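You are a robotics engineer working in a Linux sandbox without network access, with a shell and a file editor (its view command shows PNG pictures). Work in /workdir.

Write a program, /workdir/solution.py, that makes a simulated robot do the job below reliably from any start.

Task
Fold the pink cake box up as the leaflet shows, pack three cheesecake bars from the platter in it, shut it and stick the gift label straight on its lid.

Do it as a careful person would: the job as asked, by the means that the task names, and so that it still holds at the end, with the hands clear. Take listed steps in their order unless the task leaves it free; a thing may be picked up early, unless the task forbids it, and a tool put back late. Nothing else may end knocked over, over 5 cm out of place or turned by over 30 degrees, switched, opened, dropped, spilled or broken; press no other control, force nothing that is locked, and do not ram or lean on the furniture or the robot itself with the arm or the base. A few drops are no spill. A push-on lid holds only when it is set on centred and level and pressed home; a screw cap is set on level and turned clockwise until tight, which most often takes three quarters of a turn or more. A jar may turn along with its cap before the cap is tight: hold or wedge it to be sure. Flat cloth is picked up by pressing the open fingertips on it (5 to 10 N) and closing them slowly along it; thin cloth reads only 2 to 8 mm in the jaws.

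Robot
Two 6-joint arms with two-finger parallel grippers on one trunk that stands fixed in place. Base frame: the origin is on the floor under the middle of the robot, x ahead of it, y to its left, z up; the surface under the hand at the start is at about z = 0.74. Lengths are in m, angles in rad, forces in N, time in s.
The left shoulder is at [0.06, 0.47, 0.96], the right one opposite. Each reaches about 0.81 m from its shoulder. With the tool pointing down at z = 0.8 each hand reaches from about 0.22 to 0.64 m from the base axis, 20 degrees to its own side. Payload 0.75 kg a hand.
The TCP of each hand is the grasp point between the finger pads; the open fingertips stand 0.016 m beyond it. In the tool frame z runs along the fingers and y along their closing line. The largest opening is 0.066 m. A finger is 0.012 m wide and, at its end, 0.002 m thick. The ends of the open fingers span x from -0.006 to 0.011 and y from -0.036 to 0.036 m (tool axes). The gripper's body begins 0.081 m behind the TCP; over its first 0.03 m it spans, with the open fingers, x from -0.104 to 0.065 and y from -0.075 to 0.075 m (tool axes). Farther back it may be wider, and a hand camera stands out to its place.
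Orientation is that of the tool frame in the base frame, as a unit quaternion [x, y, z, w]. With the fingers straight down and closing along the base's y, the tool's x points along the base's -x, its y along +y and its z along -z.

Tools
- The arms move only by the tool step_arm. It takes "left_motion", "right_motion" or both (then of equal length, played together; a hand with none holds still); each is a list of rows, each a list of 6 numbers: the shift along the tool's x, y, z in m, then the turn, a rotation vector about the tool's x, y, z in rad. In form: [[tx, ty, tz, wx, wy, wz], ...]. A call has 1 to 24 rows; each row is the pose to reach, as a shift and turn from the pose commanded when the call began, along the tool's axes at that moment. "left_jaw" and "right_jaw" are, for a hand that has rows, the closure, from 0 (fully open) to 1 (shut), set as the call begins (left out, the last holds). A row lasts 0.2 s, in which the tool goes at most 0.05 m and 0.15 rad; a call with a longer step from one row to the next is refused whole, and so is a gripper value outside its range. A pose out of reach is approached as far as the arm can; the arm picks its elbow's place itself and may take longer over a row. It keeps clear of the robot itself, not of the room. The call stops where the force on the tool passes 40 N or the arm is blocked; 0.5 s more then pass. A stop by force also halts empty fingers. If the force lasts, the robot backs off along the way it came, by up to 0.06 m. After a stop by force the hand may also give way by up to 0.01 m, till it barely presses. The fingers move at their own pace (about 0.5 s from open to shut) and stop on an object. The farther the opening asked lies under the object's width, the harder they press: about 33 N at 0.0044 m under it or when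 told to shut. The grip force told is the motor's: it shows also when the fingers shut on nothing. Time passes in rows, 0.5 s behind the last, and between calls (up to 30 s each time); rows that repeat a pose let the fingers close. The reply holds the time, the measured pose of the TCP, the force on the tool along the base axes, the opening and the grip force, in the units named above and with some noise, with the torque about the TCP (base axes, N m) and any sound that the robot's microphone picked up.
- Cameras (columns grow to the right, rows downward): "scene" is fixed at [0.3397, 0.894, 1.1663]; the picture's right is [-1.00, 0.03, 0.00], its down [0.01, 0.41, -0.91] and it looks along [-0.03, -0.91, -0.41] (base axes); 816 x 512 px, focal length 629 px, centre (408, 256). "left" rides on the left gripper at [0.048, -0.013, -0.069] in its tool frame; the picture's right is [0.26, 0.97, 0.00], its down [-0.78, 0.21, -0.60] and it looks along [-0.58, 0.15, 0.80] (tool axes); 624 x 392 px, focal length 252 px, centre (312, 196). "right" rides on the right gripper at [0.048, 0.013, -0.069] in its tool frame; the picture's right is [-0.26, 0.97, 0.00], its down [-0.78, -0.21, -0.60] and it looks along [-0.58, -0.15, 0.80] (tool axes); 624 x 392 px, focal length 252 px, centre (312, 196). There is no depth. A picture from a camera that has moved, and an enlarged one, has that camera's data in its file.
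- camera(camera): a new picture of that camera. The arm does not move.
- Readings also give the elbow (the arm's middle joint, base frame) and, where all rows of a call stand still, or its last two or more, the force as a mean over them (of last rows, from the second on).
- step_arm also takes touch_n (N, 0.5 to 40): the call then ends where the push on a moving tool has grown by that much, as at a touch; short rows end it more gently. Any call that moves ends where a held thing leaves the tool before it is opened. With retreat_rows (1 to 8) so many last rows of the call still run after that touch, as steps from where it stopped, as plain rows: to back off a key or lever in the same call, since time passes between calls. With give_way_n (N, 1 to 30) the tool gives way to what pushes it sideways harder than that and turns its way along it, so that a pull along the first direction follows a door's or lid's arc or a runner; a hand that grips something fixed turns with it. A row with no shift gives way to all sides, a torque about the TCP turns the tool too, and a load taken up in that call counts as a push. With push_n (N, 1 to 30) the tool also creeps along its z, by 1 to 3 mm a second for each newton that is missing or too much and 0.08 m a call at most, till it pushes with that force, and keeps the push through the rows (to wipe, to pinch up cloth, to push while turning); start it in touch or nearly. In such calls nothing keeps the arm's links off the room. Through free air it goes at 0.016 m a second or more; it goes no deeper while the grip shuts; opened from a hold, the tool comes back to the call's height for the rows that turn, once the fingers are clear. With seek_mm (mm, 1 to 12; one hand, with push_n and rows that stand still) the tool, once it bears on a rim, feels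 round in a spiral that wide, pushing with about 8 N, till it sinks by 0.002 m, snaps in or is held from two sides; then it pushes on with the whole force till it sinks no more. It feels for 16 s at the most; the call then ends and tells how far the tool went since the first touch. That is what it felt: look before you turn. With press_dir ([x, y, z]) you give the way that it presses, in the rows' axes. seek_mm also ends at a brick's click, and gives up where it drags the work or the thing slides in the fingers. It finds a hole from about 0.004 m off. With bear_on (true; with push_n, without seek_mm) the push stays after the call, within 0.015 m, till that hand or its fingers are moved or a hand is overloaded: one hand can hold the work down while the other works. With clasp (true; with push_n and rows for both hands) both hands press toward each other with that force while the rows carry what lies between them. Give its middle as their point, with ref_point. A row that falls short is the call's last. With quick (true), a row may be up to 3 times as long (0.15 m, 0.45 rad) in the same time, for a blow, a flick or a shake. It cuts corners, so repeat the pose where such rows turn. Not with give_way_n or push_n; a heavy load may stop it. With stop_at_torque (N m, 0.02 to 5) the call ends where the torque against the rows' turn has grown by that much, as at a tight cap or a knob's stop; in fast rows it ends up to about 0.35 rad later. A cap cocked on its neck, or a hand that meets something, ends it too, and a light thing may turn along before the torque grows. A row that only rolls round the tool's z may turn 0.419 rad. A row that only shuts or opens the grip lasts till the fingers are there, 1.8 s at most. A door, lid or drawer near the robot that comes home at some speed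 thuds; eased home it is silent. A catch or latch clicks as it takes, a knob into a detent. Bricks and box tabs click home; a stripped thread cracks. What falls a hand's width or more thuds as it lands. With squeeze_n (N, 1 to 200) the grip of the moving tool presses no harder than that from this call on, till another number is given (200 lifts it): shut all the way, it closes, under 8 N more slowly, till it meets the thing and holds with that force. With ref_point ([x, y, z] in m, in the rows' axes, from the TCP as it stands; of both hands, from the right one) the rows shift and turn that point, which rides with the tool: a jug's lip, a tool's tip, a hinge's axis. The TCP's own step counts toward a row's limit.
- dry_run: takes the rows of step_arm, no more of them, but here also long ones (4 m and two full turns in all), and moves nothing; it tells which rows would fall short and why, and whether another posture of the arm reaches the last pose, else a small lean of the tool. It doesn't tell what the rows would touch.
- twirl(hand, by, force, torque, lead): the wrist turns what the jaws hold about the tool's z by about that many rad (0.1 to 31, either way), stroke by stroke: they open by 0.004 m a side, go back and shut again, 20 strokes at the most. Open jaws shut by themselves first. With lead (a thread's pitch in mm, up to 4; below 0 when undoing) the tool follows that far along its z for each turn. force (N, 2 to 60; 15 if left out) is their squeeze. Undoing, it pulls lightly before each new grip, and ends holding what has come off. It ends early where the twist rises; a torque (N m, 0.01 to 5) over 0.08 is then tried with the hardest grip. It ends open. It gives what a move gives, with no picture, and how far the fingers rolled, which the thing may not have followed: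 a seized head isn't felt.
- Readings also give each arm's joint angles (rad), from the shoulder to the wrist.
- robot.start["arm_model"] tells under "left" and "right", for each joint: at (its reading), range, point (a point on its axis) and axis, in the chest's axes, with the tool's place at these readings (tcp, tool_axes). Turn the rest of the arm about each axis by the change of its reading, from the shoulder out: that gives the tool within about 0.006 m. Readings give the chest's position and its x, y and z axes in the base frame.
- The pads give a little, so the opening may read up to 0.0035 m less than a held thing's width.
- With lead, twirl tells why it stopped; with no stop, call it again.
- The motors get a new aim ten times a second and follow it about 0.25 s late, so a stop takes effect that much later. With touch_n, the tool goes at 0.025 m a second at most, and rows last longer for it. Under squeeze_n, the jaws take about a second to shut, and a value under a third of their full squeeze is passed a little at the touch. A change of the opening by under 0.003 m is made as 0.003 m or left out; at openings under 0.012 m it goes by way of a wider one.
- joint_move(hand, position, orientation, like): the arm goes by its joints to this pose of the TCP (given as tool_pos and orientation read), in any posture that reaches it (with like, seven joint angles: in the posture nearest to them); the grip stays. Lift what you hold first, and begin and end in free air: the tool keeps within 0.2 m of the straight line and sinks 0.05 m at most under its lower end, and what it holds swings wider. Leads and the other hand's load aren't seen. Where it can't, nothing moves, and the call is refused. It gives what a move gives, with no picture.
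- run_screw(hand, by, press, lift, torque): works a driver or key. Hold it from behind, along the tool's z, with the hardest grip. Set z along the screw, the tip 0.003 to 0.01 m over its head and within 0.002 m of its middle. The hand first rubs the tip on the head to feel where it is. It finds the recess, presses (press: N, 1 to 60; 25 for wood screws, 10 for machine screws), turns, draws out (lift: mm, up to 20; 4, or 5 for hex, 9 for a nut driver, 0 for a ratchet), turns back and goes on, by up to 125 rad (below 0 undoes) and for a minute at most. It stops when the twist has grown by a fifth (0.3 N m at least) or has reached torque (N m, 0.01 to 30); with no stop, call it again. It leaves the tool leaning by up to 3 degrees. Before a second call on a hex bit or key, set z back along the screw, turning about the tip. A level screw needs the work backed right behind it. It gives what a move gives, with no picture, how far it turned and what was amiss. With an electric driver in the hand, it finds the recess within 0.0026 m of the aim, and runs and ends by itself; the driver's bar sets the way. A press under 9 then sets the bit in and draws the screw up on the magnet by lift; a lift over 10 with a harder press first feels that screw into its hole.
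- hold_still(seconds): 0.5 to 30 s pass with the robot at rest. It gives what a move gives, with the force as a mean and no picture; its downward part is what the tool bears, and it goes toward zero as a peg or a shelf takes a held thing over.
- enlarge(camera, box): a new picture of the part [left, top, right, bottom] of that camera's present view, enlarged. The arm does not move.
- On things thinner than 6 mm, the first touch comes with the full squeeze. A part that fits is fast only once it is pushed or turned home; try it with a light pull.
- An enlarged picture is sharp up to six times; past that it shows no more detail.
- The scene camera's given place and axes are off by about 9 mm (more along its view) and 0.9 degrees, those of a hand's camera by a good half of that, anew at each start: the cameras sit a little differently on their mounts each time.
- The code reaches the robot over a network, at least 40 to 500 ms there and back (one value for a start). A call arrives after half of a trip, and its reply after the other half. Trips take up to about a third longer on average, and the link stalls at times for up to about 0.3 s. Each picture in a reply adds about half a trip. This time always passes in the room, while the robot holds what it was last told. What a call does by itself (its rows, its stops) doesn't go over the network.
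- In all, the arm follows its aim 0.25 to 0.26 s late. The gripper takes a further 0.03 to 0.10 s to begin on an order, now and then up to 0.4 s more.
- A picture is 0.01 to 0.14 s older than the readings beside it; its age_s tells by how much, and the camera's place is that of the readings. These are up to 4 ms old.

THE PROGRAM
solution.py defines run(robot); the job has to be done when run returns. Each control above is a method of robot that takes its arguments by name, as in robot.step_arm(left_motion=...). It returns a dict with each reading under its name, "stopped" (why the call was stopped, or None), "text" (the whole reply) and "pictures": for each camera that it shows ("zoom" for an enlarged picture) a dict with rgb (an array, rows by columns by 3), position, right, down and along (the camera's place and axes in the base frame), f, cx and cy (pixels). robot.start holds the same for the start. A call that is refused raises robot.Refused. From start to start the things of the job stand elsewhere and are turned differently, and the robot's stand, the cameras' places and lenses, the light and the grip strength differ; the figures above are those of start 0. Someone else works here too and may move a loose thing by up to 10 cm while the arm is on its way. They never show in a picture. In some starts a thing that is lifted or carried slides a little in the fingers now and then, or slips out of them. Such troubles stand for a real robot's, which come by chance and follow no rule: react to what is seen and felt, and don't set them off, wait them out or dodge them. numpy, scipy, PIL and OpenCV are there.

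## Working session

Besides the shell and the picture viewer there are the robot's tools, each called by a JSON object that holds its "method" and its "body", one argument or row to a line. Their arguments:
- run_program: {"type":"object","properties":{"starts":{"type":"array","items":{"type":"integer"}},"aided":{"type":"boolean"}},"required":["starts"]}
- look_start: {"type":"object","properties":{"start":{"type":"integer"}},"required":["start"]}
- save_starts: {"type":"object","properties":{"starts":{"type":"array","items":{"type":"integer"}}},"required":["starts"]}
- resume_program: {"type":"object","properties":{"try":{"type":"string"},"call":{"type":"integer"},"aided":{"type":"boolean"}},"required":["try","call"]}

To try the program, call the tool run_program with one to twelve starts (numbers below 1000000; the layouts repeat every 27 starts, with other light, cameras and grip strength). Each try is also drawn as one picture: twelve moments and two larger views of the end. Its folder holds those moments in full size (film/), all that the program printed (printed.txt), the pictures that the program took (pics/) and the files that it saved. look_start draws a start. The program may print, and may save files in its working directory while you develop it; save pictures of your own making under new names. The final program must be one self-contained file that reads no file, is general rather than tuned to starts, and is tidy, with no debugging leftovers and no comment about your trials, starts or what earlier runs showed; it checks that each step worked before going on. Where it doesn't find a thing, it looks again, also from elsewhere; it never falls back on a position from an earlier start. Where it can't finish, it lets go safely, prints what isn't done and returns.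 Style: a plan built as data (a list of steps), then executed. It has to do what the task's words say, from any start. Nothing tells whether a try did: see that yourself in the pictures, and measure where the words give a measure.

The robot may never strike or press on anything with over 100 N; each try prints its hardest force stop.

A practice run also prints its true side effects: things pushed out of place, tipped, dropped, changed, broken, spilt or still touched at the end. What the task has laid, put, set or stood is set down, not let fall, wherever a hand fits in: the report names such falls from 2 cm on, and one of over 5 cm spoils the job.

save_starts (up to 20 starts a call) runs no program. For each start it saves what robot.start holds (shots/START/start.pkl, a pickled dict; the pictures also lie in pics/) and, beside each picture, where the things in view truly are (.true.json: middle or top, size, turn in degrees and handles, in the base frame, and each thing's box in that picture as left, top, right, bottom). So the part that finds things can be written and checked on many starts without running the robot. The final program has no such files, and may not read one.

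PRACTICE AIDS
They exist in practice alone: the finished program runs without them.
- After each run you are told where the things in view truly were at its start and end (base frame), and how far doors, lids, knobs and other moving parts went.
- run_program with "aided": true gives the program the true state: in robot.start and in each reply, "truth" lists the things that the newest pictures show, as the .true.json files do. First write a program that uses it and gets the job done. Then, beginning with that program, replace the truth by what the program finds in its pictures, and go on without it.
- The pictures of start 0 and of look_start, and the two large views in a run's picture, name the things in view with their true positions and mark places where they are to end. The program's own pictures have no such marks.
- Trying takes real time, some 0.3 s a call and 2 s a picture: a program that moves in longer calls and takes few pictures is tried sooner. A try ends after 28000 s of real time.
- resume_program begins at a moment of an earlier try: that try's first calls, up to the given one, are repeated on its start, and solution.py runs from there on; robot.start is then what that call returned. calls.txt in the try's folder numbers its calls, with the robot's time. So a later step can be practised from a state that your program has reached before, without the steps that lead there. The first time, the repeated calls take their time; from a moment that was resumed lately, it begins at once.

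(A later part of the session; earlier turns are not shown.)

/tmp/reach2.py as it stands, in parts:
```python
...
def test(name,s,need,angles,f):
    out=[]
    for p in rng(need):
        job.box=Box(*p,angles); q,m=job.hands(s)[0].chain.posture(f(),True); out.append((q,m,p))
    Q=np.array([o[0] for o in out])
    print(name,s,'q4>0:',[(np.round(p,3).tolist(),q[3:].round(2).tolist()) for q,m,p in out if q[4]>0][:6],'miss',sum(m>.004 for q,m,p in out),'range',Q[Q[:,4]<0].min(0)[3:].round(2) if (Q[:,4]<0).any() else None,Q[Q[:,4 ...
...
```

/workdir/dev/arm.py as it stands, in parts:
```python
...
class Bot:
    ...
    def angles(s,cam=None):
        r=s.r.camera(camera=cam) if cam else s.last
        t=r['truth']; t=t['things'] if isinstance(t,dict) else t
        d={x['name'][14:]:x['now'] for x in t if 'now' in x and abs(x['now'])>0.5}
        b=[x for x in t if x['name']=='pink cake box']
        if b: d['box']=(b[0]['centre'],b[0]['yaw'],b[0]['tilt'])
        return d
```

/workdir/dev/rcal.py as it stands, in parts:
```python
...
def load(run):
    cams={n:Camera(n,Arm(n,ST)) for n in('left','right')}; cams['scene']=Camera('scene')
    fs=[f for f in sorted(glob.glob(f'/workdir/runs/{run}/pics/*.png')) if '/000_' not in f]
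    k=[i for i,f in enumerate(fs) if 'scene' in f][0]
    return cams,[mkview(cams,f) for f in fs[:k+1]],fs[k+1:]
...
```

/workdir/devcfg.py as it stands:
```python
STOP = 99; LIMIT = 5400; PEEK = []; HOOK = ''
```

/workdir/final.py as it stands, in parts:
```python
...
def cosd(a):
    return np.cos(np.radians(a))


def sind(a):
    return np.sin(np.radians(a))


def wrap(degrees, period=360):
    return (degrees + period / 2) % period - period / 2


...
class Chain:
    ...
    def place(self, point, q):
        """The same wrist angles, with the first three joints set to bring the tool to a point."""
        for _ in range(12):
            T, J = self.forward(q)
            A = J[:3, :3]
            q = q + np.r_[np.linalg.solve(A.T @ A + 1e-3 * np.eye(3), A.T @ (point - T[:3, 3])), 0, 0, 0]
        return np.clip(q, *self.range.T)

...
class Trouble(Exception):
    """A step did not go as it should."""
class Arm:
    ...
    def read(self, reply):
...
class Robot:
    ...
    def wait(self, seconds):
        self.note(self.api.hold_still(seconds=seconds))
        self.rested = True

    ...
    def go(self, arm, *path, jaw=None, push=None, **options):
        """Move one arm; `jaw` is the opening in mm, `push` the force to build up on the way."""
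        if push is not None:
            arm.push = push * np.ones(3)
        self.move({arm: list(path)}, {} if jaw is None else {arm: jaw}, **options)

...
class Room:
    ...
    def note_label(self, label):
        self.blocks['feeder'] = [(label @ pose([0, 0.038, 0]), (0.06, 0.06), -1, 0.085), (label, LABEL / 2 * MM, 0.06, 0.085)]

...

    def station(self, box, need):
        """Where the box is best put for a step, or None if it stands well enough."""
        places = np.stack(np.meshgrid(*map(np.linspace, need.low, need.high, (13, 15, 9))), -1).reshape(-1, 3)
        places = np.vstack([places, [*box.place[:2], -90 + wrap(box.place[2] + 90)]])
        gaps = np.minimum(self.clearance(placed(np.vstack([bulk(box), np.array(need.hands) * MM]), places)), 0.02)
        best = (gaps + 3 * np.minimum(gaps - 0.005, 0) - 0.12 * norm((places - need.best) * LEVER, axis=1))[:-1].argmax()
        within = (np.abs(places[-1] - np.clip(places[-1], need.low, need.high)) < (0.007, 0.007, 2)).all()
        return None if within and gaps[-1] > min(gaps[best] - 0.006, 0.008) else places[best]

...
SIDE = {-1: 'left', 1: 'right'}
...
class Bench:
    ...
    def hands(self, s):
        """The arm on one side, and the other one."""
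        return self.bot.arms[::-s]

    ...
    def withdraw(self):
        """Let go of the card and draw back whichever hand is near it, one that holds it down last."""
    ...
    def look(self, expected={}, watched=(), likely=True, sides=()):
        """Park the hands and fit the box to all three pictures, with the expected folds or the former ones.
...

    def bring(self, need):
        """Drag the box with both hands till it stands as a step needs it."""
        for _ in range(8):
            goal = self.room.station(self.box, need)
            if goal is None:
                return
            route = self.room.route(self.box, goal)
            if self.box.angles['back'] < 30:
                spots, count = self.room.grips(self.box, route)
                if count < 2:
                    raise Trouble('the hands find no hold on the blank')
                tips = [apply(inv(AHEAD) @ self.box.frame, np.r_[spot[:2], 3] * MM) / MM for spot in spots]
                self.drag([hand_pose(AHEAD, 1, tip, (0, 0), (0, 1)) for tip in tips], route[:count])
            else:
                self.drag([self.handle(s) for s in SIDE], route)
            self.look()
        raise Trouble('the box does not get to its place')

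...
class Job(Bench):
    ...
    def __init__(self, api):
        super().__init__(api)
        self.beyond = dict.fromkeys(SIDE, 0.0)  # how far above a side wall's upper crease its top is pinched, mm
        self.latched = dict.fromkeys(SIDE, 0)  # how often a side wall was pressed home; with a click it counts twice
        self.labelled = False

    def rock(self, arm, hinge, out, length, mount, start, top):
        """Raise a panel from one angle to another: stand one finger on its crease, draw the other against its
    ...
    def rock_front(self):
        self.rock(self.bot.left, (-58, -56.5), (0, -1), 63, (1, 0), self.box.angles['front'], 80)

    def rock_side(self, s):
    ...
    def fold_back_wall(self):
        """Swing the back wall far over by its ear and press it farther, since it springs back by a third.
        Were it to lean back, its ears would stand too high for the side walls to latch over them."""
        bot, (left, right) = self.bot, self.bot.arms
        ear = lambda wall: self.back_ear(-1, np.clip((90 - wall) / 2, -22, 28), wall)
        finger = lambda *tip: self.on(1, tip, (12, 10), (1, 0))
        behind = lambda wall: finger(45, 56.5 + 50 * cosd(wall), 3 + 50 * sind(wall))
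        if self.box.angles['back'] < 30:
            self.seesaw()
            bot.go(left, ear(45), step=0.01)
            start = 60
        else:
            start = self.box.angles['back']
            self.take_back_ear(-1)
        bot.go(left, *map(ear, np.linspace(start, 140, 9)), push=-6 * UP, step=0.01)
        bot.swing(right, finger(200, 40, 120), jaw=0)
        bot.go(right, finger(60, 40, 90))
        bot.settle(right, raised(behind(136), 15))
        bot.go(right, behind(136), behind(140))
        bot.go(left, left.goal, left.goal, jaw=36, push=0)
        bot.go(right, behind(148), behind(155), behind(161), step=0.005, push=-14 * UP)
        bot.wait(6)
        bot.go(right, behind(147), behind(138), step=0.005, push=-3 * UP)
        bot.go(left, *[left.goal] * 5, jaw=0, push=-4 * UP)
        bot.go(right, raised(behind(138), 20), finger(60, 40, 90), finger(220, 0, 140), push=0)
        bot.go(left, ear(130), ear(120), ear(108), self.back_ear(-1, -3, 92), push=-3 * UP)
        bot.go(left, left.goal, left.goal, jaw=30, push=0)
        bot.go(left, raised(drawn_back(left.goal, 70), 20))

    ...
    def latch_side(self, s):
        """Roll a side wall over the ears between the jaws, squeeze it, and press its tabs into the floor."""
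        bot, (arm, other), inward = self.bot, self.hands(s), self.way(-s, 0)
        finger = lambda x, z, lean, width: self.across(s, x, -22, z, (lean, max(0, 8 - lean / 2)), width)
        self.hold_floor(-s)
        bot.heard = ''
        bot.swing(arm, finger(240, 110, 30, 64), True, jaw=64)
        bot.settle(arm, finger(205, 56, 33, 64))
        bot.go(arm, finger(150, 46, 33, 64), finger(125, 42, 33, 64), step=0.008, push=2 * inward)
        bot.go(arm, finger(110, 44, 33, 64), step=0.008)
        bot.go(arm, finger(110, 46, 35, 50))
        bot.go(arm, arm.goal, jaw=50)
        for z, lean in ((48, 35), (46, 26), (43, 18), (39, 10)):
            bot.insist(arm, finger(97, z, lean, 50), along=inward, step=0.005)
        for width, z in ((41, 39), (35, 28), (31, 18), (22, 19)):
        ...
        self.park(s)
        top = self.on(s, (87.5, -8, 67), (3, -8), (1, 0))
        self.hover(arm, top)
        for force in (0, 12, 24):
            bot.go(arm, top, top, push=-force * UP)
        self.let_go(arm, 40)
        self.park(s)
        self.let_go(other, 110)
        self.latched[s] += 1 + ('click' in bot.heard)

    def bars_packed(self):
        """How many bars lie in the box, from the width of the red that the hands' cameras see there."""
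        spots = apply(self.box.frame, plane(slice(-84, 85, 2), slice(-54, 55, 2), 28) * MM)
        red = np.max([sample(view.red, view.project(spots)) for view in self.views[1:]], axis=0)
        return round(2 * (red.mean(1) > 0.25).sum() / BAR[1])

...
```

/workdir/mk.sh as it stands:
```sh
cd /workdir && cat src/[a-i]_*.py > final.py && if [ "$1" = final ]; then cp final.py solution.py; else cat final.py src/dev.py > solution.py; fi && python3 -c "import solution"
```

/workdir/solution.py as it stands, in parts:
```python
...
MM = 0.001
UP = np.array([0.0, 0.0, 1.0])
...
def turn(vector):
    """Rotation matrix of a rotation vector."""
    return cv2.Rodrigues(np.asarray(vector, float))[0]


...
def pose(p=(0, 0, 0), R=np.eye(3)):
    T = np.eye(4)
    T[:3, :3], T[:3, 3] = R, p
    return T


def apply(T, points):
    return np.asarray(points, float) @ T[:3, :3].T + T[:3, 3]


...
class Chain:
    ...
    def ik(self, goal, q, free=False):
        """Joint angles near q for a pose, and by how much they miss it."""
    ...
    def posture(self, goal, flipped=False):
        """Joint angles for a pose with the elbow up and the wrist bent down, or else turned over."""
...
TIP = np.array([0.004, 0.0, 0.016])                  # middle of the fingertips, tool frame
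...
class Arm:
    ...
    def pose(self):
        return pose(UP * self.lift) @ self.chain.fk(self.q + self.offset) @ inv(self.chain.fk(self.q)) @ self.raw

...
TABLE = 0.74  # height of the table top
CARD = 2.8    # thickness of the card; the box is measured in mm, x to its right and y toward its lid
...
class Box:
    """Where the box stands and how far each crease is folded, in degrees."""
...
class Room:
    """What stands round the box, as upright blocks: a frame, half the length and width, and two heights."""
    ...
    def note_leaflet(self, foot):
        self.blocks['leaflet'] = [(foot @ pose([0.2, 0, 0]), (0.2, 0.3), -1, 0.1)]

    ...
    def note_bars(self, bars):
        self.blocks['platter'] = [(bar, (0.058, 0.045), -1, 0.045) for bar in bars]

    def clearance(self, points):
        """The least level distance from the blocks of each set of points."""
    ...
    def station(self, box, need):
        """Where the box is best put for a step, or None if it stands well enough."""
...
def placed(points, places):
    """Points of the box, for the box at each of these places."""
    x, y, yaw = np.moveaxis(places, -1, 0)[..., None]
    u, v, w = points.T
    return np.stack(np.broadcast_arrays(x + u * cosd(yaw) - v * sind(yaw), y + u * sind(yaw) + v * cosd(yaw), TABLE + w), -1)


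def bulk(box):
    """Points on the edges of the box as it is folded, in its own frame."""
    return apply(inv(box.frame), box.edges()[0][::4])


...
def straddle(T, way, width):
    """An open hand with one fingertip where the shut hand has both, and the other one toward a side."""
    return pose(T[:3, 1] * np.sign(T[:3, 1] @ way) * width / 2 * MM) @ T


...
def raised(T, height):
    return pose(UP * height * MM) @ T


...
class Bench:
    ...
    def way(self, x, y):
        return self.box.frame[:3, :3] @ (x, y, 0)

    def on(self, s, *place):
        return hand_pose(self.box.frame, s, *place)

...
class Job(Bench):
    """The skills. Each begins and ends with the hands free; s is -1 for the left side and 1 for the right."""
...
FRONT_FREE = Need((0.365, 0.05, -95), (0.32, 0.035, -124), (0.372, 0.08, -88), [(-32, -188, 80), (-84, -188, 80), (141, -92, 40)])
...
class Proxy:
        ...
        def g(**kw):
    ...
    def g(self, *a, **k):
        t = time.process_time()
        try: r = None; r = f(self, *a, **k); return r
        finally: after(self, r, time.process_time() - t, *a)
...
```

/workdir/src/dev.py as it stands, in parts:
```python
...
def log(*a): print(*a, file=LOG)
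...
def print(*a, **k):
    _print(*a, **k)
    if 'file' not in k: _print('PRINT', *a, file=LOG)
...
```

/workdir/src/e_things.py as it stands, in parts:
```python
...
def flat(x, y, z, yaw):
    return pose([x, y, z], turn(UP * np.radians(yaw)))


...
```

View /workdir/runs/102_start25/film.png

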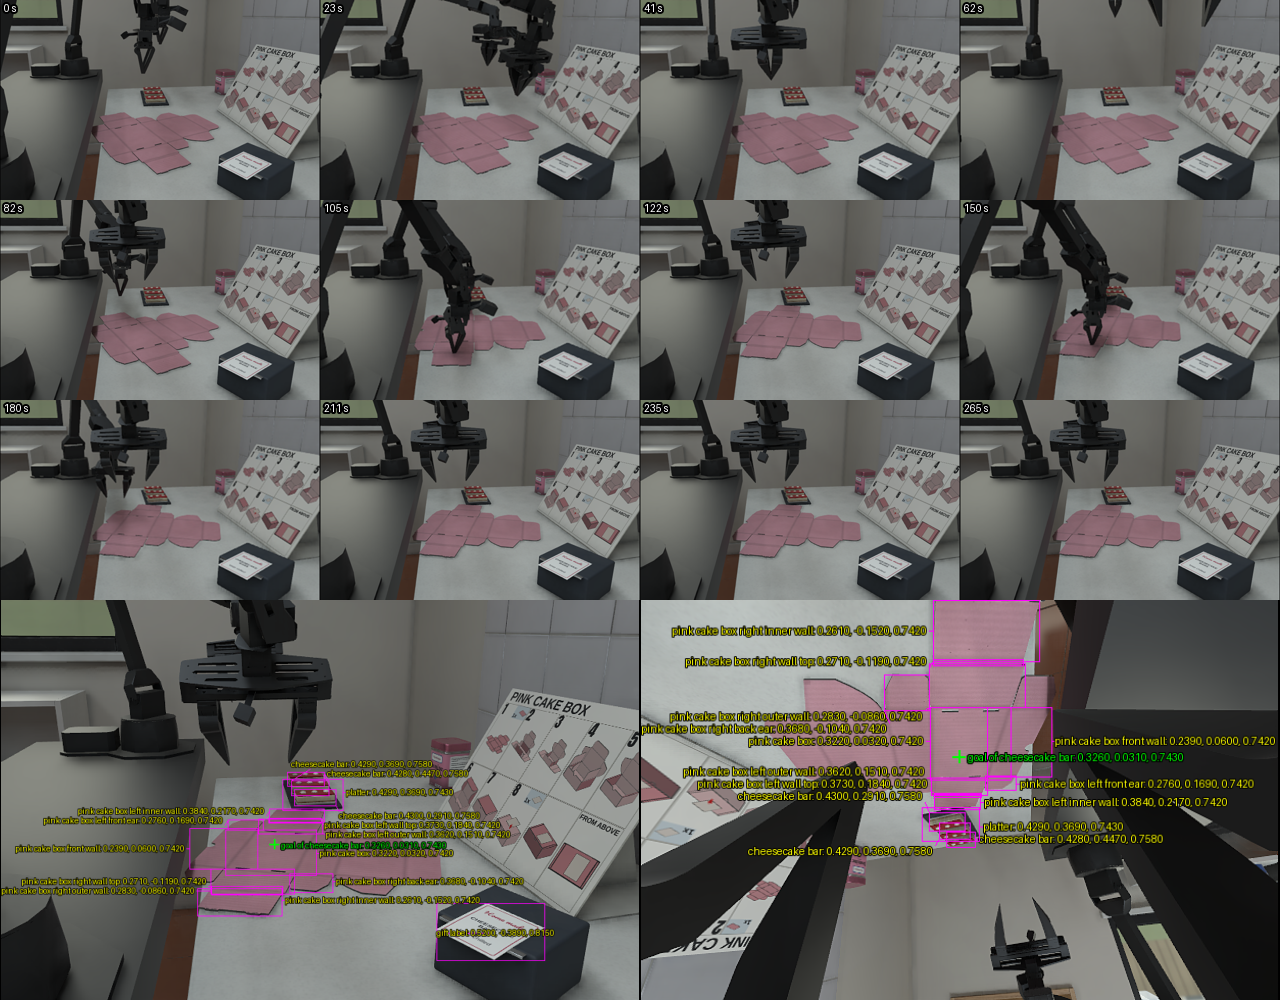

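```bash
cd /workdir && grep -l "rock_front" runs/*/log.txt | wc -l; grep "rock_front" runs/*/log.txt | grep -i "body\|out of reach" | cut -c1-260 | awk -F/ '!seen[$2]++' | head -30; python3 - <<'E'
import re,glob
rows=[]
for f in sorted(glob.glob('/workdir/runs/*/log.txt')):
    L=open(f).read().split('\n'); last=None; inrock=False
    for l in L:
        if l.startswith('LOOK'):
            if inrock and last:
                F=re.findall(r' F=(\d+)',l); rows.append((f.split('/')[-2],last,F[-1] if F else None,bad))
            m=re.search(r'\| \[\s*(\S+)\s+(\S+)\s+(\S+?)\s*\]',l) or re.search(r'\| (\S+) (\S+) (\S+) tilt',l)
            F=re.findall(r' F=(\d+)',l)
            last=(tuple(map(float,m.groups())),F[-1] if F else 0) if m else None; inrock=False; bad=''
        elif 'rock_front' in l:
            inrock=True
            if 'reach' in l: bad='REACH'
for r in sorted(rows,key=lambda r:r[1][0][1])[:28]: print(r)
E
cat /tmp/reach.py | head -30
```

```text
82
runs/077_start1/log.txt:  68 step rock:1130<rock_front:1148 R[ 56.7 -87.9  11.3] F[0 0 1] w65.9 right hand out of reach, approached as far as the arm can: row 1 (row 1: the arm would meet the robot's body; short by 0.01 m and 0.0 rad)
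runs/077_start11/log.txt:  44 step rock:1130<rock_front:1148 R[ 59.3 -92.4   7.3] F[1 0 0] w66.0 right hand out of reach, approached as far as the arm can: row 1 (row 1: the arm would meet the robot's body; short by 0.003 m and 0.0 rad)
runs/077_start13/log.txt:  76 step rock:1131<rock_front:1148 R[ 58.9 -89.8   1.3] F[ 3 -3 22] w65.8 right hand out of reach, approached as far as the arm can: row 2 (row 2: the arm would meet the robot's body; short by 0.006 m and 0.017 rad)
runs/102_start25/log.txt:  117 step rock:1181<rock_front:1199 L[-58.4 -92.8   5.7] F[-3 -6 16] w65.9 left hand out of reach, approached as far as the arm can: row 1 (row 1: the arm would meet the robot's body; short by 0.006 m and 0.017 rad)
('077_start10', ((0.335, -0.053, -72.0), 0), '26', '')
('077_start10', ((0.335, -0.053, -72.0), '26'), '48', '')
('077_start3', ((0.366, -0.035, -92.0), 0), '25', '')
('077_start3', ((0.365, -0.034, -92.0), '25'), '42', '')
('077_start1', ((0.329, -0.03, -76.0), 0), None, 'REACH')
('077_start13', ((0.318, -0.03, -67.0), 0), None, 'REACH')
('077_start13', ((0.318, -0.029, -67.0), 0), '27', '')
('077_start13', ((0.318, -0.029, -68.0), '27'), '40', '')
('077_start8', ((0.365, -0.027, -87.0), 0), '26', '')
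('077_start8', ((0.365, -0.027, -86.0), '26'), '39', '')
('077_start6', ((0.359, -0.024, -86.0), 0), '26', '')
('077_start6', ((0.359, -0.024, -86.0), '26'), '45', '')
('077_start12', ((0.359, -0.023, -91.0), 0), '26', '')
('077_start12', ((0.357, -0.023, -90.0), '26'), '40', '')
('077_start11', ((0.348, -0.013, -92.0), 0), None, 'REACH')
('076_start2', ((0.335, 0.002, -73.0), 0), '26', '')
('076_start2', ((0.335, 0.002, -73.0), '26'), '29', '')
('076_start2', ((0.337, 0.002, -75.0), '32'), '42', '')
('076_start2', ((0.349, 0.005, -72.0), '29'), '32', '')
('076_start0', ((0.329, 0.022, -69.0), 0), '9', '')
('076_start0', ((0.328, 0.022, -69.0), '15'), '19', '')
('076_start0', ((0.329, 0.023, -69.0), '9'), '15', '')
('076_start0', ((0.329, 0.023, -69.0), '19'), '22', '')
('076_start0', ((0.33, 0.024, -68.0), '22'), '25', '')
('076_start0', ((0.332, 0.025, -68.0), '25'), '41', '')
('091_start27', ((0.331, 0.029, -119.0), 0), '26', '')
('091_start27', ((0.33, 0.029, -119.0), '26'), '24', '')
('091_start27', ((0.33, 0.029, -119.0), '24'), '41', '')
import pickle,sys,os
sys.path.insert(0,'/workdir'); os.chdir('/tmp')
from solution import *
import glob
class A: pass
api=A(); api.start=pickle.load(open(sorted(glob.glob('/workdir/shots/*/start.pkl'))[0],'rb'))
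job=Job(api)
for s,need in ((-1,LEFT_EAR),(1,RIGHT_EAR)):
  arm=job.hands(s)[0]
  for X in (need.low[0]-.004,need.high[0]+.004):
   for Y in (need.low[1],need.high[1]):
    for yaw in (need.low[2]-2,need.high[2]+2):
     job.box=Box(X,Y,yaw,{'back':88}); o=[]
     for angle in ((-16,) if s<0 else (-26,-14)):
      grip=lambda r,off=0: job.back_ear(s,40,88,r,min(off,0))
      r,b=np.clip(51*cosd(40-angle)-12,9,17),51*sind(40-angle)
      path=[raised(drawn_back(grip(17,20-b),90),70),drawn_back(grip(17,20-b),60),grip(r,20-b),grip(r,31-b),grip(28),grip(34),grip(17)]
      q,m=arm.chain.posture(path[0],True); row=[]
      for T in path:
        q,m=arm.chain.ik(T,q); mar=np.abs(arm.chain.range.T-q).min(0)
        row.append('%.0f/%d:%.2f'%(m*1000,mar.argmin(),mar.min()))
      o.append(' '.join(row))
     print(s,round(X,3),Y,yaw,' | '.join(o))
job.box=Box(.335,0,-90)
for X in (.33,.37):
  for Y in (-.035,.035):
    job.box=Box(X,Y,-90); 
    for T in (job.on(1,(0,-1,12),(0,-13)),raised(job.on(1,(0,-1,12),(0,-13)),88)):
        q,m=job.bot.left.chain.posture(T); print(X,Y,round(m*1000,1),q.round(2))
```

```bash
cd /workdir && cat > /tmp/reach3.py <<'E'
import pickle,sys,os
sys.path.insert(0,'/workdir'); os.chdir('/tmp')
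from solution import *
import glob
class A: pass
api=A(); api.start=pickle.load(open(sorted(glob.glob('/workdir/shots/*/start.pkl'))[0],'rb'))
job=Job(api); arm=job.bot.left
for yaw,X in ((-88,.372),(-95,.365),(-105,.355),(-115,.34),(-124,.325),(-124,.35)):
  for Y in (-0.02,0,0.015,0.035,0.06):
    job.box=Box(X,Y,yaw)
    upright=job.on(1,(-58,-56.5,CARD),(0,0),(1,0)); out=job.way(0,-1); axis=np.cross(out,UP)
    def tipped(pivot,angle,width):
        R=turn(axis*np.radians(angle))@upright[:3,:3]
        return straddle(pose(pivot-R@TIP,R),out,width+2)
    foot=apply(upright,TIP)
    q,m=arm.chain.posture(raised(tipped(foot,-2,66),60)); q,m=arm.chain.ik(tipped(foot,-2,66),q); row=[f'x={tipped(foot,-2,66)[0,3]:.3f} y={tipped(foot,-2,66)[1,3]:.3f}']
    for a in (0,20,30,40,50):
        q,m=arm.chain.ik(tipped(foot,a,60),q); mar=np.abs(arm.chain.range.T-q).min(0)
        row.append('%.0f/%d:%.2f'%(m*1000,mar.argmin(),mar.min()))
    print(yaw,X,Y,' '.join(row),q.round(2))
for foot,bars in (((0.671,0,6),[(0.424,0.437,1),(0.422,0.36,-3),(0.421,0.281,2)]),):
    r=Room(); r.note_leaflet(flat(foot[0],foot[1],TABLE,foot[2])); r.note_bars([flat(x,y,0.77,a) for x,y,a in bars])
    b=Box(0.317,-0.057,-68.5)
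    for lowy in (0.035,0.015,0,-0.02):
        need=FRONT_FREE._replace(low=(0.32,lowy,-124)); g=r.station(b,need)
        print(lowy,g,r.clearance(placed(bulk(b),g[None])),r.clearance(placed(np.array(need.hands)*MM,g[None])))
E
python3 /tmp/reach3.py; rm -f /tmp/log.txt; grep -n 'def find_leaflet' -A22 src/e_things.py
```

```text
-88 0.372 -0.02 x=0.279 y=0.031 0/1:0.46 0/1:0.35 0/1:0.25 0/1:0.13 15/1:0.00 [ 0.83  1.22  0.64  0.65  1.85 -0.72]
-88 0.372 0 x=0.279 y=0.051 0/1:0.51 0/1:0.40 0/1:0.31 0/1:0.20 0/1:0.06 [ 0.8   1.16  0.82  0.62  1.79 -0.8 ]
-88 0.372 0.015 x=0.279 y=0.066 0/1:0.54 0/1:0.43 0/1:0.35 0/1:0.24 0/1:0.11 [ 0.78  1.11  0.93  0.6   1.75 -0.85]
-88 0.372 0.035 x=0.279 y=0.086 0/1:0.58 0/1:0.48 0/1:0.39 0/1:0.29 0/1:0.17 [ 0.76  1.05  1.05  0.58  1.71 -0.9 ]
-88 0.372 0.06 x=0.279 y=0.111 0/1:0.63 0/1:0.53 0/1:0.44 0/1:0.34 0/1:0.23 [ 0.72  0.99  1.17  0.56  1.67 -0.96]
-95 0.365 -0.02 x=0.279 y=0.042 0/1:0.49 0/1:0.35 0/1:0.24 0/1:0.11 47/1:0.00 [ 0.84  1.22  0.54  0.6   1.95 -0.78]
-95 0.365 0 x=0.279 y=0.062 0/1:0.53 0/1:0.40 0/1:0.30 0/1:0.18 0/1:0.02 [ 0.82  1.2   0.74  0.56  1.88 -0.86]
-95 0.365 0.015 x=0.279 y=0.077 0/1:0.56 0/1:0.44 0/1:0.34 0/1:0.22 0/1:0.08 [ 0.8   1.14  0.86  0.54  1.83 -0.91]
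-95 0.365 0.035 x=0.279 y=0.097 0/1:0.61 0/1:0.48 0/1:0.39 0/1:0.27 0/1:0.14 [ 0.77  1.08  0.99  0.52  1.79 -0.96]
-95 0.365 0.06 x=0.279 y=0.122 0/1:0.65 0/1:0.53 0/1:0.44 0/1:0.33 0/1:0.20 [ 0.74  1.02  1.12  0.49  1.74 -1.03]
-105 0.355 -0.02 x=0.281 y=0.056 0/1:0.51 0/1:0.35 0/1:0.23 0/1:0.07 58/1:0.00 [ 0.86  1.22  0.33  0.53  2.12 -0.86]
-105 0.355 0 x=0.281 y=0.076 0/1:0.56 0/1:0.40 0/1:0.29 0/1:0.15 27/1:0.00 [ 0.84  1.22  0.6   0.48  2.01 -0.96]
-105 0.355 0.015 x=0.281 y=0.091 0/1:0.59 0/1:0.44 0/1:0.33 0/1:0.19 0/1:0.03 [ 0.82  1.2   0.75  0.45  1.95 -1.01]
-105 0.355 0.035 x=0.281 y=0.111 0/1:0.63 0/1:0.48 0/1:0.38 0/1:0.25 0/1:0.10 [ 0.8   1.12  0.9   0.42  1.89 -1.07]
-105 0.355 0.06 x=0.281 y=0.136 0/1:0.68 0/1:0.53 0/1:0.43 0/1:0.31 0/1:0.17 [ 0.77  1.05  1.05  0.39  1.82 -1.13]
-115 0.34 -0.02 x=0.280 y=0.067 0/1:0.54 0/1:0.36 0/1:0.22 0/1:0.04 207/1:0.00 [ 0.89  1.22  0.03  0.61  2.2  -0.76]
-115 0.34 0 x=0.280 y=0.087 0/1:0.58 0/1:0.41 0/1:0.28 0/1:0.13 51/1:0.00 [ 0.87  1.22  0.51  0.39  2.11 -1.07]
-115 0.34 0.015 x=0.280 y=0.102 0/1:0.61 0/1:0.44 0/1:0.33 0/1:0.18 5/1:0.00 [ 0.86  1.22  0.67  0.36  2.04 -1.12]
-115 0.34 0.035 x=0.280 y=0.122 0/1:0.65 0/1:0.49 0/1:0.37 0/1:0.24 0/1:0.08 [ 0.83  1.15  0.85  0.33  1.96 -1.18]
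-115 0.34 0.06 x=0.280 y=0.147 0/1:0.70 0/1:0.54 0/1:0.43 0/1:0.30 0/1:0.15 [ 0.8   1.07  1.02  0.29  1.88 -1.24]
-124 0.325 -0.02 x=0.280 y=0.076 0/1:0.56 0/1:0.36 0/1:0.22 0/1:0.03 201/1:0.00 [ 0.93  1.22  0.03  0.4   2.2  -1.06]
-124 0.325 0 x=0.280 y=0.096 0/1:0.60 0/1:0.41 0/1:0.28 0/1:0.12 66/1:0.00 [ 0.91  1.22  0.46  0.29  2.17 -1.19]
-124 0.325 0.015 x=0.280 y=0.111 0/1:0.63 0/1:0.45 0/1:0.32 0/1:0.17 18/1:0.00 [ 0.89  1.22  0.63  0.26  2.09 -1.24]
-124 0.325 0.035 x=0.280 y=0.131 0/1:0.67 0/1:0.49 0/1:0.37 0/1:0.23 0/1:0.06 [ 0.87  1.16  0.82  0.23  2.   -1.29]
-124 0.325 0.06 x=0.280 y=0.156 0/1:0.71 0/1:0.54 0/1:0.43 0/1:0.30 0/1:0.15 [ 0.84  1.08  1.    0.2   1.92 -1.34]
-124 0.35 -0.02 x=0.305 y=0.076 0/1:0.53 0/1:0.32 0/1:0.16 57/1:0.00 196/1:0.00 [ 0.9   1.22  0.43  0.3   2.14 -1.2 ]
-124 0.35 0 x=0.305 y=0.096 0/1:0.57 0/1:0.37 0/1:0.23 0/1:0.03 135/1:0.00 [ 0.88  1.22  0.03  0.34  2.2  -1.11]
-124 0.35 0.015 x=0.305 y=0.111 0/1:0.60 0/1:0.41 0/1:0.27 0/1:0.10 87/1:0.00 [ 0.86  1.22  0.39  0.26  2.2  -1.24]
-124 0.35 0.035 x=0.305 y=0.131 0/1:0.64 0/1:0.45 0/1:0.33 0/1:0.17 21/1:0.00 [ 0.84  1.22  0.62  0.22  2.11 -1.3 ]
-124 0.35 0.06 x=0.305 y=0.156 0/1:0.68 0/1:0.50 0/1:0.38 0/1:0.24 0/1:0.07 [ 0.81  1.15  0.84  0.18  2.   -1.35]
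0.035 [   0.32     0.035 -110.5  ] [-0.01077177] [-0.00988774]
0.015 [   0.372    0.015 -124.   ] [0.00793103] [0.05188234]
0 [   0.36333333    0.         -124.        ] [0.02261943] [0.04321568]
-0.02 [   0.36333333   -0.02       -106.        ] [0.02054497] [0.02643653]
89:def find_leaflet(views):
90-    """A frame on the shadow where the leaflet's stand meets the table, with x pointing away, or None."""
91-    spots = plane(slice(0.5, 0.86, 0.002), slice(-0.3, 0.3, 0.004), TABLE)
92-    shade = count = 0
93-    for view in views:
94-        pixels = view.project(spots)
95-        light = cv2.blur(sample(view.light, pixels), (3, 2))
96-        clear = cv2.erode((sample(view.clear, pixels) > 0.9).astype(np.uint8), np.ones((15, 3)))
97-        dip = np.minimum(np.roll(light, 6, 0), np.roll(light, -5, 0)) - light
98-        shade, count = shade + clear * np.clip(dip, -0.05, 0.1), count + clear
99-    shade = shade / (count + 0.5)
100-    rows, columns = np.indices(shade.shape)
101-    lines = [(sample(shade, np.dstack([columns, rows + slope * spots[..., 1] / 0.002])).mean(1), slope)
102-             for slope in np.arange(-0.25, 0.25, 0.01)]
103-    depth, slope = max(lines, key=lambda line: line[0].max())
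104-    return flat(spots[depth.argmax(), 0, 0] - 0.003, 0, TABLE, -np.degrees(np.arctan(slope))) if depth.max() > 0.01 else None
```

```bash
cd /workdir && python3 - <<'E'
import sys
sys.path.insert(0,'dev'); from sub import sub
sub('src/h_job.py',
("""        self.latched = dict.fromkeys(SIDE, 0)  # how often a side wall was pressed home; with a click it counts twice
""",""),
("""        self.rock(self.bot.left, (-58, -56.5), (0, -1), 63, (1, 0), self.box.angles['front'], 80)
""","""        s = -1 if self.box.place[1] > 0 else 1
        self.rock(self.hands(s)[0], (s * 58, -56.5), (0, -1), 63, (-s, 0), self.box.angles['front'], 80)
"""),
("""        behind = lambda wall: finger(45, 56.5 + 50 * cosd(wall), 3 + 50 * sind(wall))
""","""        behind = lambda wall: finger(45, 56.5 + 52 * cosd(wall), 3 + 52 * sind(wall))
"""),
("""            start = 60
        else:
            start = self.box.angles['back']
""","""            start, force = 60, 16
        else:
            start, force = self.box.angles['back'], 21
"""),
("""step=0.005, push=-14 * UP)
        bot.wait(6)
        bot.go(right, behind(147), behind(138), step=0.005, push=-3 * UP)""","""step=0.005, push=self.way(0, -2.5) - force * UP)
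        bot.wait(9)
        bot.go(right, behind(147), behind(138), step=0.005, push=-3 * UP)"""),
("""        bot.heard = ''
""",""),
("""        self.latched[s] += 1 + ('click' in bot.heard)
""",""),
)
sub('src/f_room.py',
('''    def station(self, box, need):
        """Where the box is best put for a step, or None if it stands well enough."""
        places = np.stack(np.meshgrid(*map(np.linspace, need.low, need.high, (13, 15, 9))), -1).reshape(-1, 3)
        places = np.vstack([places, [*box.place[:2], -90 + wrap(box.place[2] + 90)]])
        gaps = np.minimum(self.clearance(placed(np.vstack([bulk(box), np.array(need.hands) * MM]), places)), 0.02)
''','''    def station(self, box, needs):
        """Where the box is best put to meet the first need that there is room for, or None if it stands well enough."""
        options = []
        for need in needs:
            places = np.stack(np.meshgrid(*map(np.linspace, need.low, need.high, (13, 15, 9))), -1).reshape(-1, 3)
            places = np.vstack([places, [*box.place[:2], -90 + wrap(box.place[2] + 90)]])
            gaps = self.clearance(placed(np.vstack([bulk(box), np.array(need.hands) * MM]), places))
            options.append((np.minimum(gaps, 0.02), places, need))
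        gaps, places, need = max(options, key=lambda option: min(option[0][:-1].max(), 0.002))
'''))
sub('src/g_bench.py',
("    def bring(self, need):","    def bring(self, needs):"),
("self.room.station(self.box, need)","self.room.station(self.box, needs)"))
E
cat > src/i_plan.py <<'E'


# Where a step wants the box: at best, and from and to (x, y, yaw); and points near it (mm) that the hands pass.
Need = namedtuple('Need', 'best low high hands', defaults=([(0, 0, 0)],))
AT_FRONT = {s: [(s * 32, -188, 80), (s * 84, -188, 80), (-s * 141, -92, 40)] for s in SIDE}
AT_END = {s: [(s * 262, -35, 40), (s * 262, 15, 40), (s * 275, -35, 80), (s * 275, 15, 80), (s * 215, 70, 80)] for s in SIDE}
AT_EAR = {s: [(s * 245, 8, 40), (s * 235, -55, 40), (s * 282, -25, 65), (s * 255, -75, 65), (s * 225, 75, 75)] for s in SIDE}
FRONT_FREE = [Need((0.365, 0.05, -95), (0.32, 0.035, -124), (0.372, 0.08, -88), AT_FRONT[-1]),
              Need((0.365, -0.05, -85), (0.32, -0.08, -92), (0.372, -0.035, -56), AT_FRONT[1])]
END_FREE = {s: Need((0.36, 0, -90), (0.315, -0.05, -96), (0.38, 0.04, -84), AT_END[s]) for s in SIDE}
SEESAW = Need((0.35, 0.035, -90), (0.325, -0.04, -92), (0.365, 0.04, -80), [(-200, 100, 40), (-240, 60, 40), (-250, 150, 60)])
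LEFT_EAR = Need((0.348, 0.035, -94), (0.341, 0.005, -97), (0.356, 0.06, -93), AT_EAR[-1])
RIGHT_EAR = Need((0.348, 0, -90), (0.34, -0.05, -90), (0.356, 0.02, -86), AT_EAR[1])
SQUARE = Need((0.348, 0, -90), (0.336, -0.03, -92), (0.364, 0.03, -88))
FRONT_EARS = {s: Need(SQUARE.best, (0.336, -0.03, -91 - s), (0.364, 0.03, -89 - s)) for s in SIDE}
ROUGHLY = Need(SQUARE.best, (0.325, -0.05, -98), (0.39, 0.05, -82))
FARTHER = Need((0.41, 0.02, -90), (0.39, 0.012, -95), (0.42, 0.05, -85))

# A step: its skill, the places where that can have the box, the angles that it should leave the creases at,
# the least angles that will do, and any other test of its result.
Step = namedtuple('Step', 'title skill args needs folds least test', defaults=({}, {}, lambda job: True))


def side_steps(s, n):
    return [Step(f'crease the {n} wall', Job.crease_side, (s,), [SQUARE._replace(hands=AT_END[s])],
                 {f'{n} outer': 43, f'{n} top': 42, f'{n} inner': 22}, {f'{n} outer': 30, f'{n} top': 30}),
            Step(f'latch the {n} wall', Job.latch_side, (s,), [SQUARE],
                 {f'{n} {part}': 90 for part in ('outer', 'top', 'inner', 'front ear', 'back ear')}, {f'{n} outer': 80},
                 lambda job: 'click' in job.bot.heard)]


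PLAN = [
    Step('find the blank', Job.survey, (), [], test=lambda job: job.box is not None),
    Step('raise the front wall', Job.rock_front, (), FRONT_FREE, {'front': 27}, {'front': 18}),
    Step('raise the front wall more', Job.rock_front, (), FRONT_FREE, {'front': 46}, {'front': 38}),
    *[Step(f'raise the {n} end', Job.rock_side, (s,), [END_FREE[s]], {f'{n} inner': 22}, {f'{n} inner': 15})
      for s, n in SIDE.items()],
    Step('fold the back wall', Job.fold_back_wall, (), [SEESAW],
         {'back': 92, 'left back ear': -10, 'right back ear': -21}, {'back': 88}),
    Step('fold the left back ear', Job.fold_back_ear, (-1,), [LEFT_EAR],
         {'left back ear': 85}, {'left back ear': 70, 'lid': -45}),
    Step('fold the right back ear', Job.fold_back_ear, (1,), [RIGHT_EAR],
         {'right back ear': 83}, {'right back ear': 65, 'lid': -45}),
    Step('fold the front wall', Job.fold_front_wall, (), [SQUARE],
         {'front': 89, 'left front ear': -16, 'right front ear': -16}, {'front': 78}),
    *[Step(f'fold the {n} front ear', Job.fold_front_ear, (s,), [FRONT_EARS[s]], {f'{n} front ear': 86}, {f'{n} front ear': 68})
      for s, n in SIDE.items()],
    *side_steps(-1, 'left'),
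    *side_steps(1, 'right'),
    Step('pack the first bar', Job.pack, (-28,), [SQUARE], test=lambda job: job.bars_packed() >= 1),
    Step('pack the second bar', Job.pack, (28,), [SQUARE], test=lambda job: job.bars_packed() >= 2),
    Step('pack the third bar', Job.pack, (0,), [SQUARE], test=lambda job: job.bars_packed() >= 3),
    Step('fold the tuck', Job.fold_tuck, (), [SQUARE], {'tuck': 59}, {'tuck': 45}),
    *[Step(f'turn the {n} wing', Job.fold_wing, (s,), [SQUARE], {f'{n} wing': 54}, {f'{n} wing': 42}) for s, n in SIDE.items()],
    *[Step(f'fold the {n} wing', Job.fold_wing, (s,), [SQUARE], {f'{n} wing': 86}, {f'{n} wing': 70}) for s, n in SIDE.items()],
    Step('shut the lid', Job.shut, (), [ROUGHLY], {'lid': 90, 'tuck': 90, 'left wing': 90, 'right wing': 90}, {'lid': 84}),
    Step('stick the label on', Job.stick_label, (), [FARTHER], test=lambda job: job.labelled),
]
TRIES = 6


def is_done(job, step):
    return step.test(job) and all(job.box.angles[name] >= angle for name, angle in step.least.items())


def carry_out(job, step):
    """Try a step till its result is seen."""
    job.bot.heard = ''
    for _ in range(TRIES):
        if is_done(job, step):
            return
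        try:
            if step.needs:
                job.bring(step.needs)
            step.skill(job, *step.args)
            smooth = True
        except (Trouble, job.bot.api.Refused) as trouble:
            print(f'{step.title}: {trouble}')
            job.withdraw()
            smooth = False
        if job.box:
            job.look(step.folds, step.least, smooth)
    if not is_done(job, step):
        raise Trouble(f'it did not work in {TRIES} tries')


def run(robot):
    job = Job(robot)
    for number, step in enumerate(PLAN):
        try:
            carry_out(job, step)
        except (Trouble, robot.Refused) as trouble:
            job.withdraw()
            print(f'{step.title}: {trouble}\nNot done:', ', '.join(step.title for step in PLAN[number:]))
            return
    print('The box is folded, packed, shut and labelled.')
E
sh mk.sh; rm -f log.txt
cat > /tmp/rooms.py <<'E'
import sys,os,re,glob
sys.path.insert(0,'/workdir'); os.chdir('/tmp')
from final import *
seen={}
for f in sorted(glob.glob('/workdir/runs/*/log.txt')):
    t=open(f).read()
    a=re.search(r'LEAFLET (\S+) (\S+)',t); b=re.search(r'BARS (.*)',t); c=re.search(r'LABEL \(array\(\[\s*(\S+),\s*(\S+?)\s*\]\), (\S+)\)',t)
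    if a and b and c:
        bars=re.findall(r'array\(\[\s*(\S+?)\s*,\s*(\S+?)\s*\]\), (-?\d+)',b.group(1))
        seen[int(f.split('start')[-1].split('/')[0].split('_')[0])%27]=(a.groups(),bars,c.groups())
for k,(a,bars,c) in sorted(seen.items()):
    r=Room(); r.note_leaflet(flat(float(a[0]),0,TABLE,float(a[1]))); r.note_bars([flat(float(x),float(y),0.77,float(w)) for x,y,w in bars]); r.note_label(flat(float(c[0]),float(c[1]),0.815,float(c[2])))
    o=[]
    for needs,ang in ((FRONT_FREE,{}),(FRONT_FREE,{'front':27}),([END_FREE[-1]],{'front':46}),([END_FREE[1]],{'front':46}),([SEESAW],{'front':46}),([LEFT_EAR],{'front':46,'back':90}),([RIGHT_EAR],{'front':46,'back':90})):
        b=Box(0.9,0.5,-90,ang); g=r.station(b,needs); need=needs[-1] if g[1]<0 else needs[0]
        o.append('%.3f %.3f %.0f [%.0f %.0f]'%(*g,1000*min(.099,r.clearance(placed(bulk(b),g[None]))[0]),1000*min(.099,r.clearance(placed(np.array(need.hands)*MM,g[None]))[0])))
    print(k,' | '.join(o))
E
python3 /tmp/rooms.py
```

```text
0 0.329 0.035 -120 [13 14] | 0.329 0.041 -120 [10 14] | 0.315 0.001 -90 [20 42] | 0.315 0.008 -93 [22 21] | 0.325 0.040 -80 [16 16] | 0.342 0.025 -93 [21 20] | 0.349 0.020 -86 [7 7]
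1 0.342 0.051 -124 [21 22] | 0.337 0.061 -120 [18 23] | 0.326 0.001 -90 [23 99] | 0.326 0.001 -90 [23 30] | 0.328 0.034 -90 [21 56] | 0.349 0.036 -94 [57 67] | 0.340 0.020 -90 [45 17]
2 0.346 0.051 -115 [22 24] | 0.346 0.051 -115 [22 24] | 0.348 0.008 -93 [20 91] | 0.348 0.008 -93 [20 62] | 0.345 0.034 -90 [22 99] | 0.349 0.036 -94 [78 83] | 0.348 0.000 -90 [82 70]
3 0.368 0.045 -120 [21 53] | 0.368 0.045 -120 [21 53] | 0.353 -0.031 -86 [42 20] | 0.358 -0.005 -90 [22 38] | 0.352 -0.006 -90 [21 22] | 0.341 0.005 -93 [13 -1] | 0.353 -0.005 -90 [20 58]
4 0.337 0.051 -120 [23 23] | 0.342 0.077 -120 [20 27] | 0.331 0.001 -90 [22 67] | 0.331 0.001 -90 [22 40] | 0.335 0.040 -90 [20 72] | 0.349 0.036 -94 [69 57] | 0.347 0.005 -90 [59 21]
5 0.368 0.045 -92 [16 16] | 0.368 0.045 -92 [16 16] | 0.358 0.001 -90 [29 69] | 0.358 0.001 -90 [29 99] | 0.345 0.029 -89 [41 21] | 0.349 0.036 -94 [39 61] | 0.348 0.000 -90 [68 99]
6 0.368 0.051 -97 [38 20] | 0.368 0.051 -97 [38 20] | 0.358 0.001 -90 [57 99] | 0.358 0.001 -90 [57 43] | 0.348 0.034 -90 [69 46] | 0.349 0.036 -94 [71 93] | 0.348 0.000 -90 [83 74]
7 0.372 0.051 -92 [26 21] | 0.372 0.051 -92 [26 21] | 0.358 0.001 -90 [67 79] | 0.358 0.001 -90 [67 99] | 0.348 0.034 -90 [61 22] | 0.349 0.036 -94 [49 72] | 0.348 0.000 -90 [77 99]
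8 0.368 0.051 -97 [54 20] | 0.368 0.051 -97 [54 20] | 0.358 0.001 -90 [83 99] | 0.358 0.001 -90 [83 99] | 0.348 0.034 -90 [82 61] | 0.349 0.036 -94 [78 99] | 0.348 0.000 -90 [83 99]
9 0.368 0.051 -97 [45 20] | 0.368 0.051 -97 [45 20] | 0.358 0.014 -90 [22 99] | 0.348 0.008 -93 [21 21] | 0.348 0.034 -90 [43 99] | 0.349 0.036 -94 [46 99] | 0.348 0.015 -90 [24 20]
10 0.346 0.051 -120 [22 31] | 0.346 0.051 -120 [22 31] | 0.337 -0.011 -86 [22 24] | 0.337 0.001 -90 [21 38] | 0.335 0.011 -89 [20 20] | 0.355 0.009 -96 [21 20] | 0.348 0.000 -90 [29 38]
11 0.372 0.035 -120 [19 57] | 0.372 0.035 -120 [19 57] | 0.353 -0.005 -84 [30 21] | 0.358 0.001 -90 [28 81] | 0.352 0.006 -90 [24 21] | 0.356 0.005 -97 [22 13] | 0.348 0.000 -90 [28 93]
12 0.372 0.041 -120 [21 57] | 0.372 0.041 -120 [21 57] | 0.358 -0.031 -90 [31 20] | 0.358 0.001 -90 [24 99] | 0.348 0.006 -90 [22 27] | 0.342 0.005 -93 [19 12] | 0.348 0.000 -90 [27 97]
13 0.337 0.048 -124 [17 17] | 0.337 0.051 -124 [15 17] | 0.315 -0.011 -86 [20 34] | 0.315 -0.011 -86 [20 31] | 0.325 0.000 -86 [9 9] | 0.350 0.005 -97 [20 20] | 0.341 0.005 -90 [19 19]
14 0.368 0.041 -97 [20 20] | 0.368 0.041 -97 [20 20] | 0.364 0.021 -92 [20 70] | 0.315 0.034 -96 [39 22] | 0.348 0.034 -90 [29 51] | 0.349 0.036 -94 [31 82] | 0.340 0.020 -90 [16 -0]
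15 0.346 -0.064 -65 [20 24] | 0.346 -0.064 -65 [20 24] | 0.342 -0.005 -87 [21 25] | 0.342 0.001 -88 [20 87] | 0.328 0.011 -80 [30 22] | 0.341 0.017 -93 [7 7] | 0.348 0.000 -90 [22 99]
16 0.337 0.074 -120 [20 23] | 0.337 0.061 -120 [19 23] | 0.326 0.001 -90 [22 96] | 0.331 0.027 -93 [21 23] | 0.332 0.040 -92 [20 58] | 0.349 0.036 -94 [50 64] | 0.352 0.020 -86 [16 13]
17 0.355 0.035 -124 [16 35] | 0.355 0.035 -124 [16 35] | 0.331 -0.005 -87 [22 28] | 0.331 -0.005 -87 [22 99] | 0.325 0.000 -82 [26 21] | 0.341 0.005 -93 [11 8] | 0.348 -0.010 -90 [21 99]
19 0.333 0.041 -124 [13 13] | 0.337 0.041 -124 [12 17] | 0.315 -0.031 -96 [20 21] | 0.315 0.001 -90 [20 65] | 0.325 0.011 -92 [12 15] | 0.356 0.005 -94 [25 13] | 0.348 0.000 -90 [28 61]
20 0.372 0.038 -92 [20 21] | 0.372 0.038 -92 [20 21] | 0.358 -0.005 -90 [28 22] | 0.358 0.001 -90 [29 99] | 0.348 0.034 -90 [21 28] | 0.355 0.029 -97 [28 20] | 0.348 0.000 -90 [55 99]
21 0.368 0.038 -92 [17 16] | 0.368 0.038 -92 [17 16] | 0.358 0.001 -90 [38 63] | 0.358 0.001 -90 [38 26] | 0.352 0.023 -90 [43 21] | 0.349 0.036 -94 [31 58] | 0.348 0.000 -90 [44 29]
22 0.337 0.048 -124 [17 17] | 0.333 0.035 -120 [14 18] | 0.315 0.001 -90 [20 99] | 0.315 0.001 -90 [20 27] | 0.325 0.023 -88 [11 95] | 0.349 0.036 -94 [76 89] | 0.348 0.000 -90 [48 23]
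24 0.368 0.051 -97 [26 20] | 0.368 0.051 -97 [26 20] | 0.358 0.001 -90 [50 23] | 0.358 0.001 -90 [50 70] | 0.348 0.034 -90 [28 82] | 0.344 0.033 -93 [28 20] | 0.348 0.000 -90 [61 75]
25 0.368 -0.051 -83 [21 20] | 0.368 -0.051 -83 [21 20] | 0.342 -0.011 -87 [20 21] | 0.358 -0.011 -90 [22 99] | 0.325 0.000 -80 [33 21] | 0.341 0.005 -93 [7 2] | 0.348 -0.010 -90 [20 99]
```

```bash
cd /workdir && echo "STOP = 13; LIMIT = 2000; PEEK = []; HOOK = ''" > devcfg.py && sh mk.sh && rm -f log.txt
```

```text
(no output)
```

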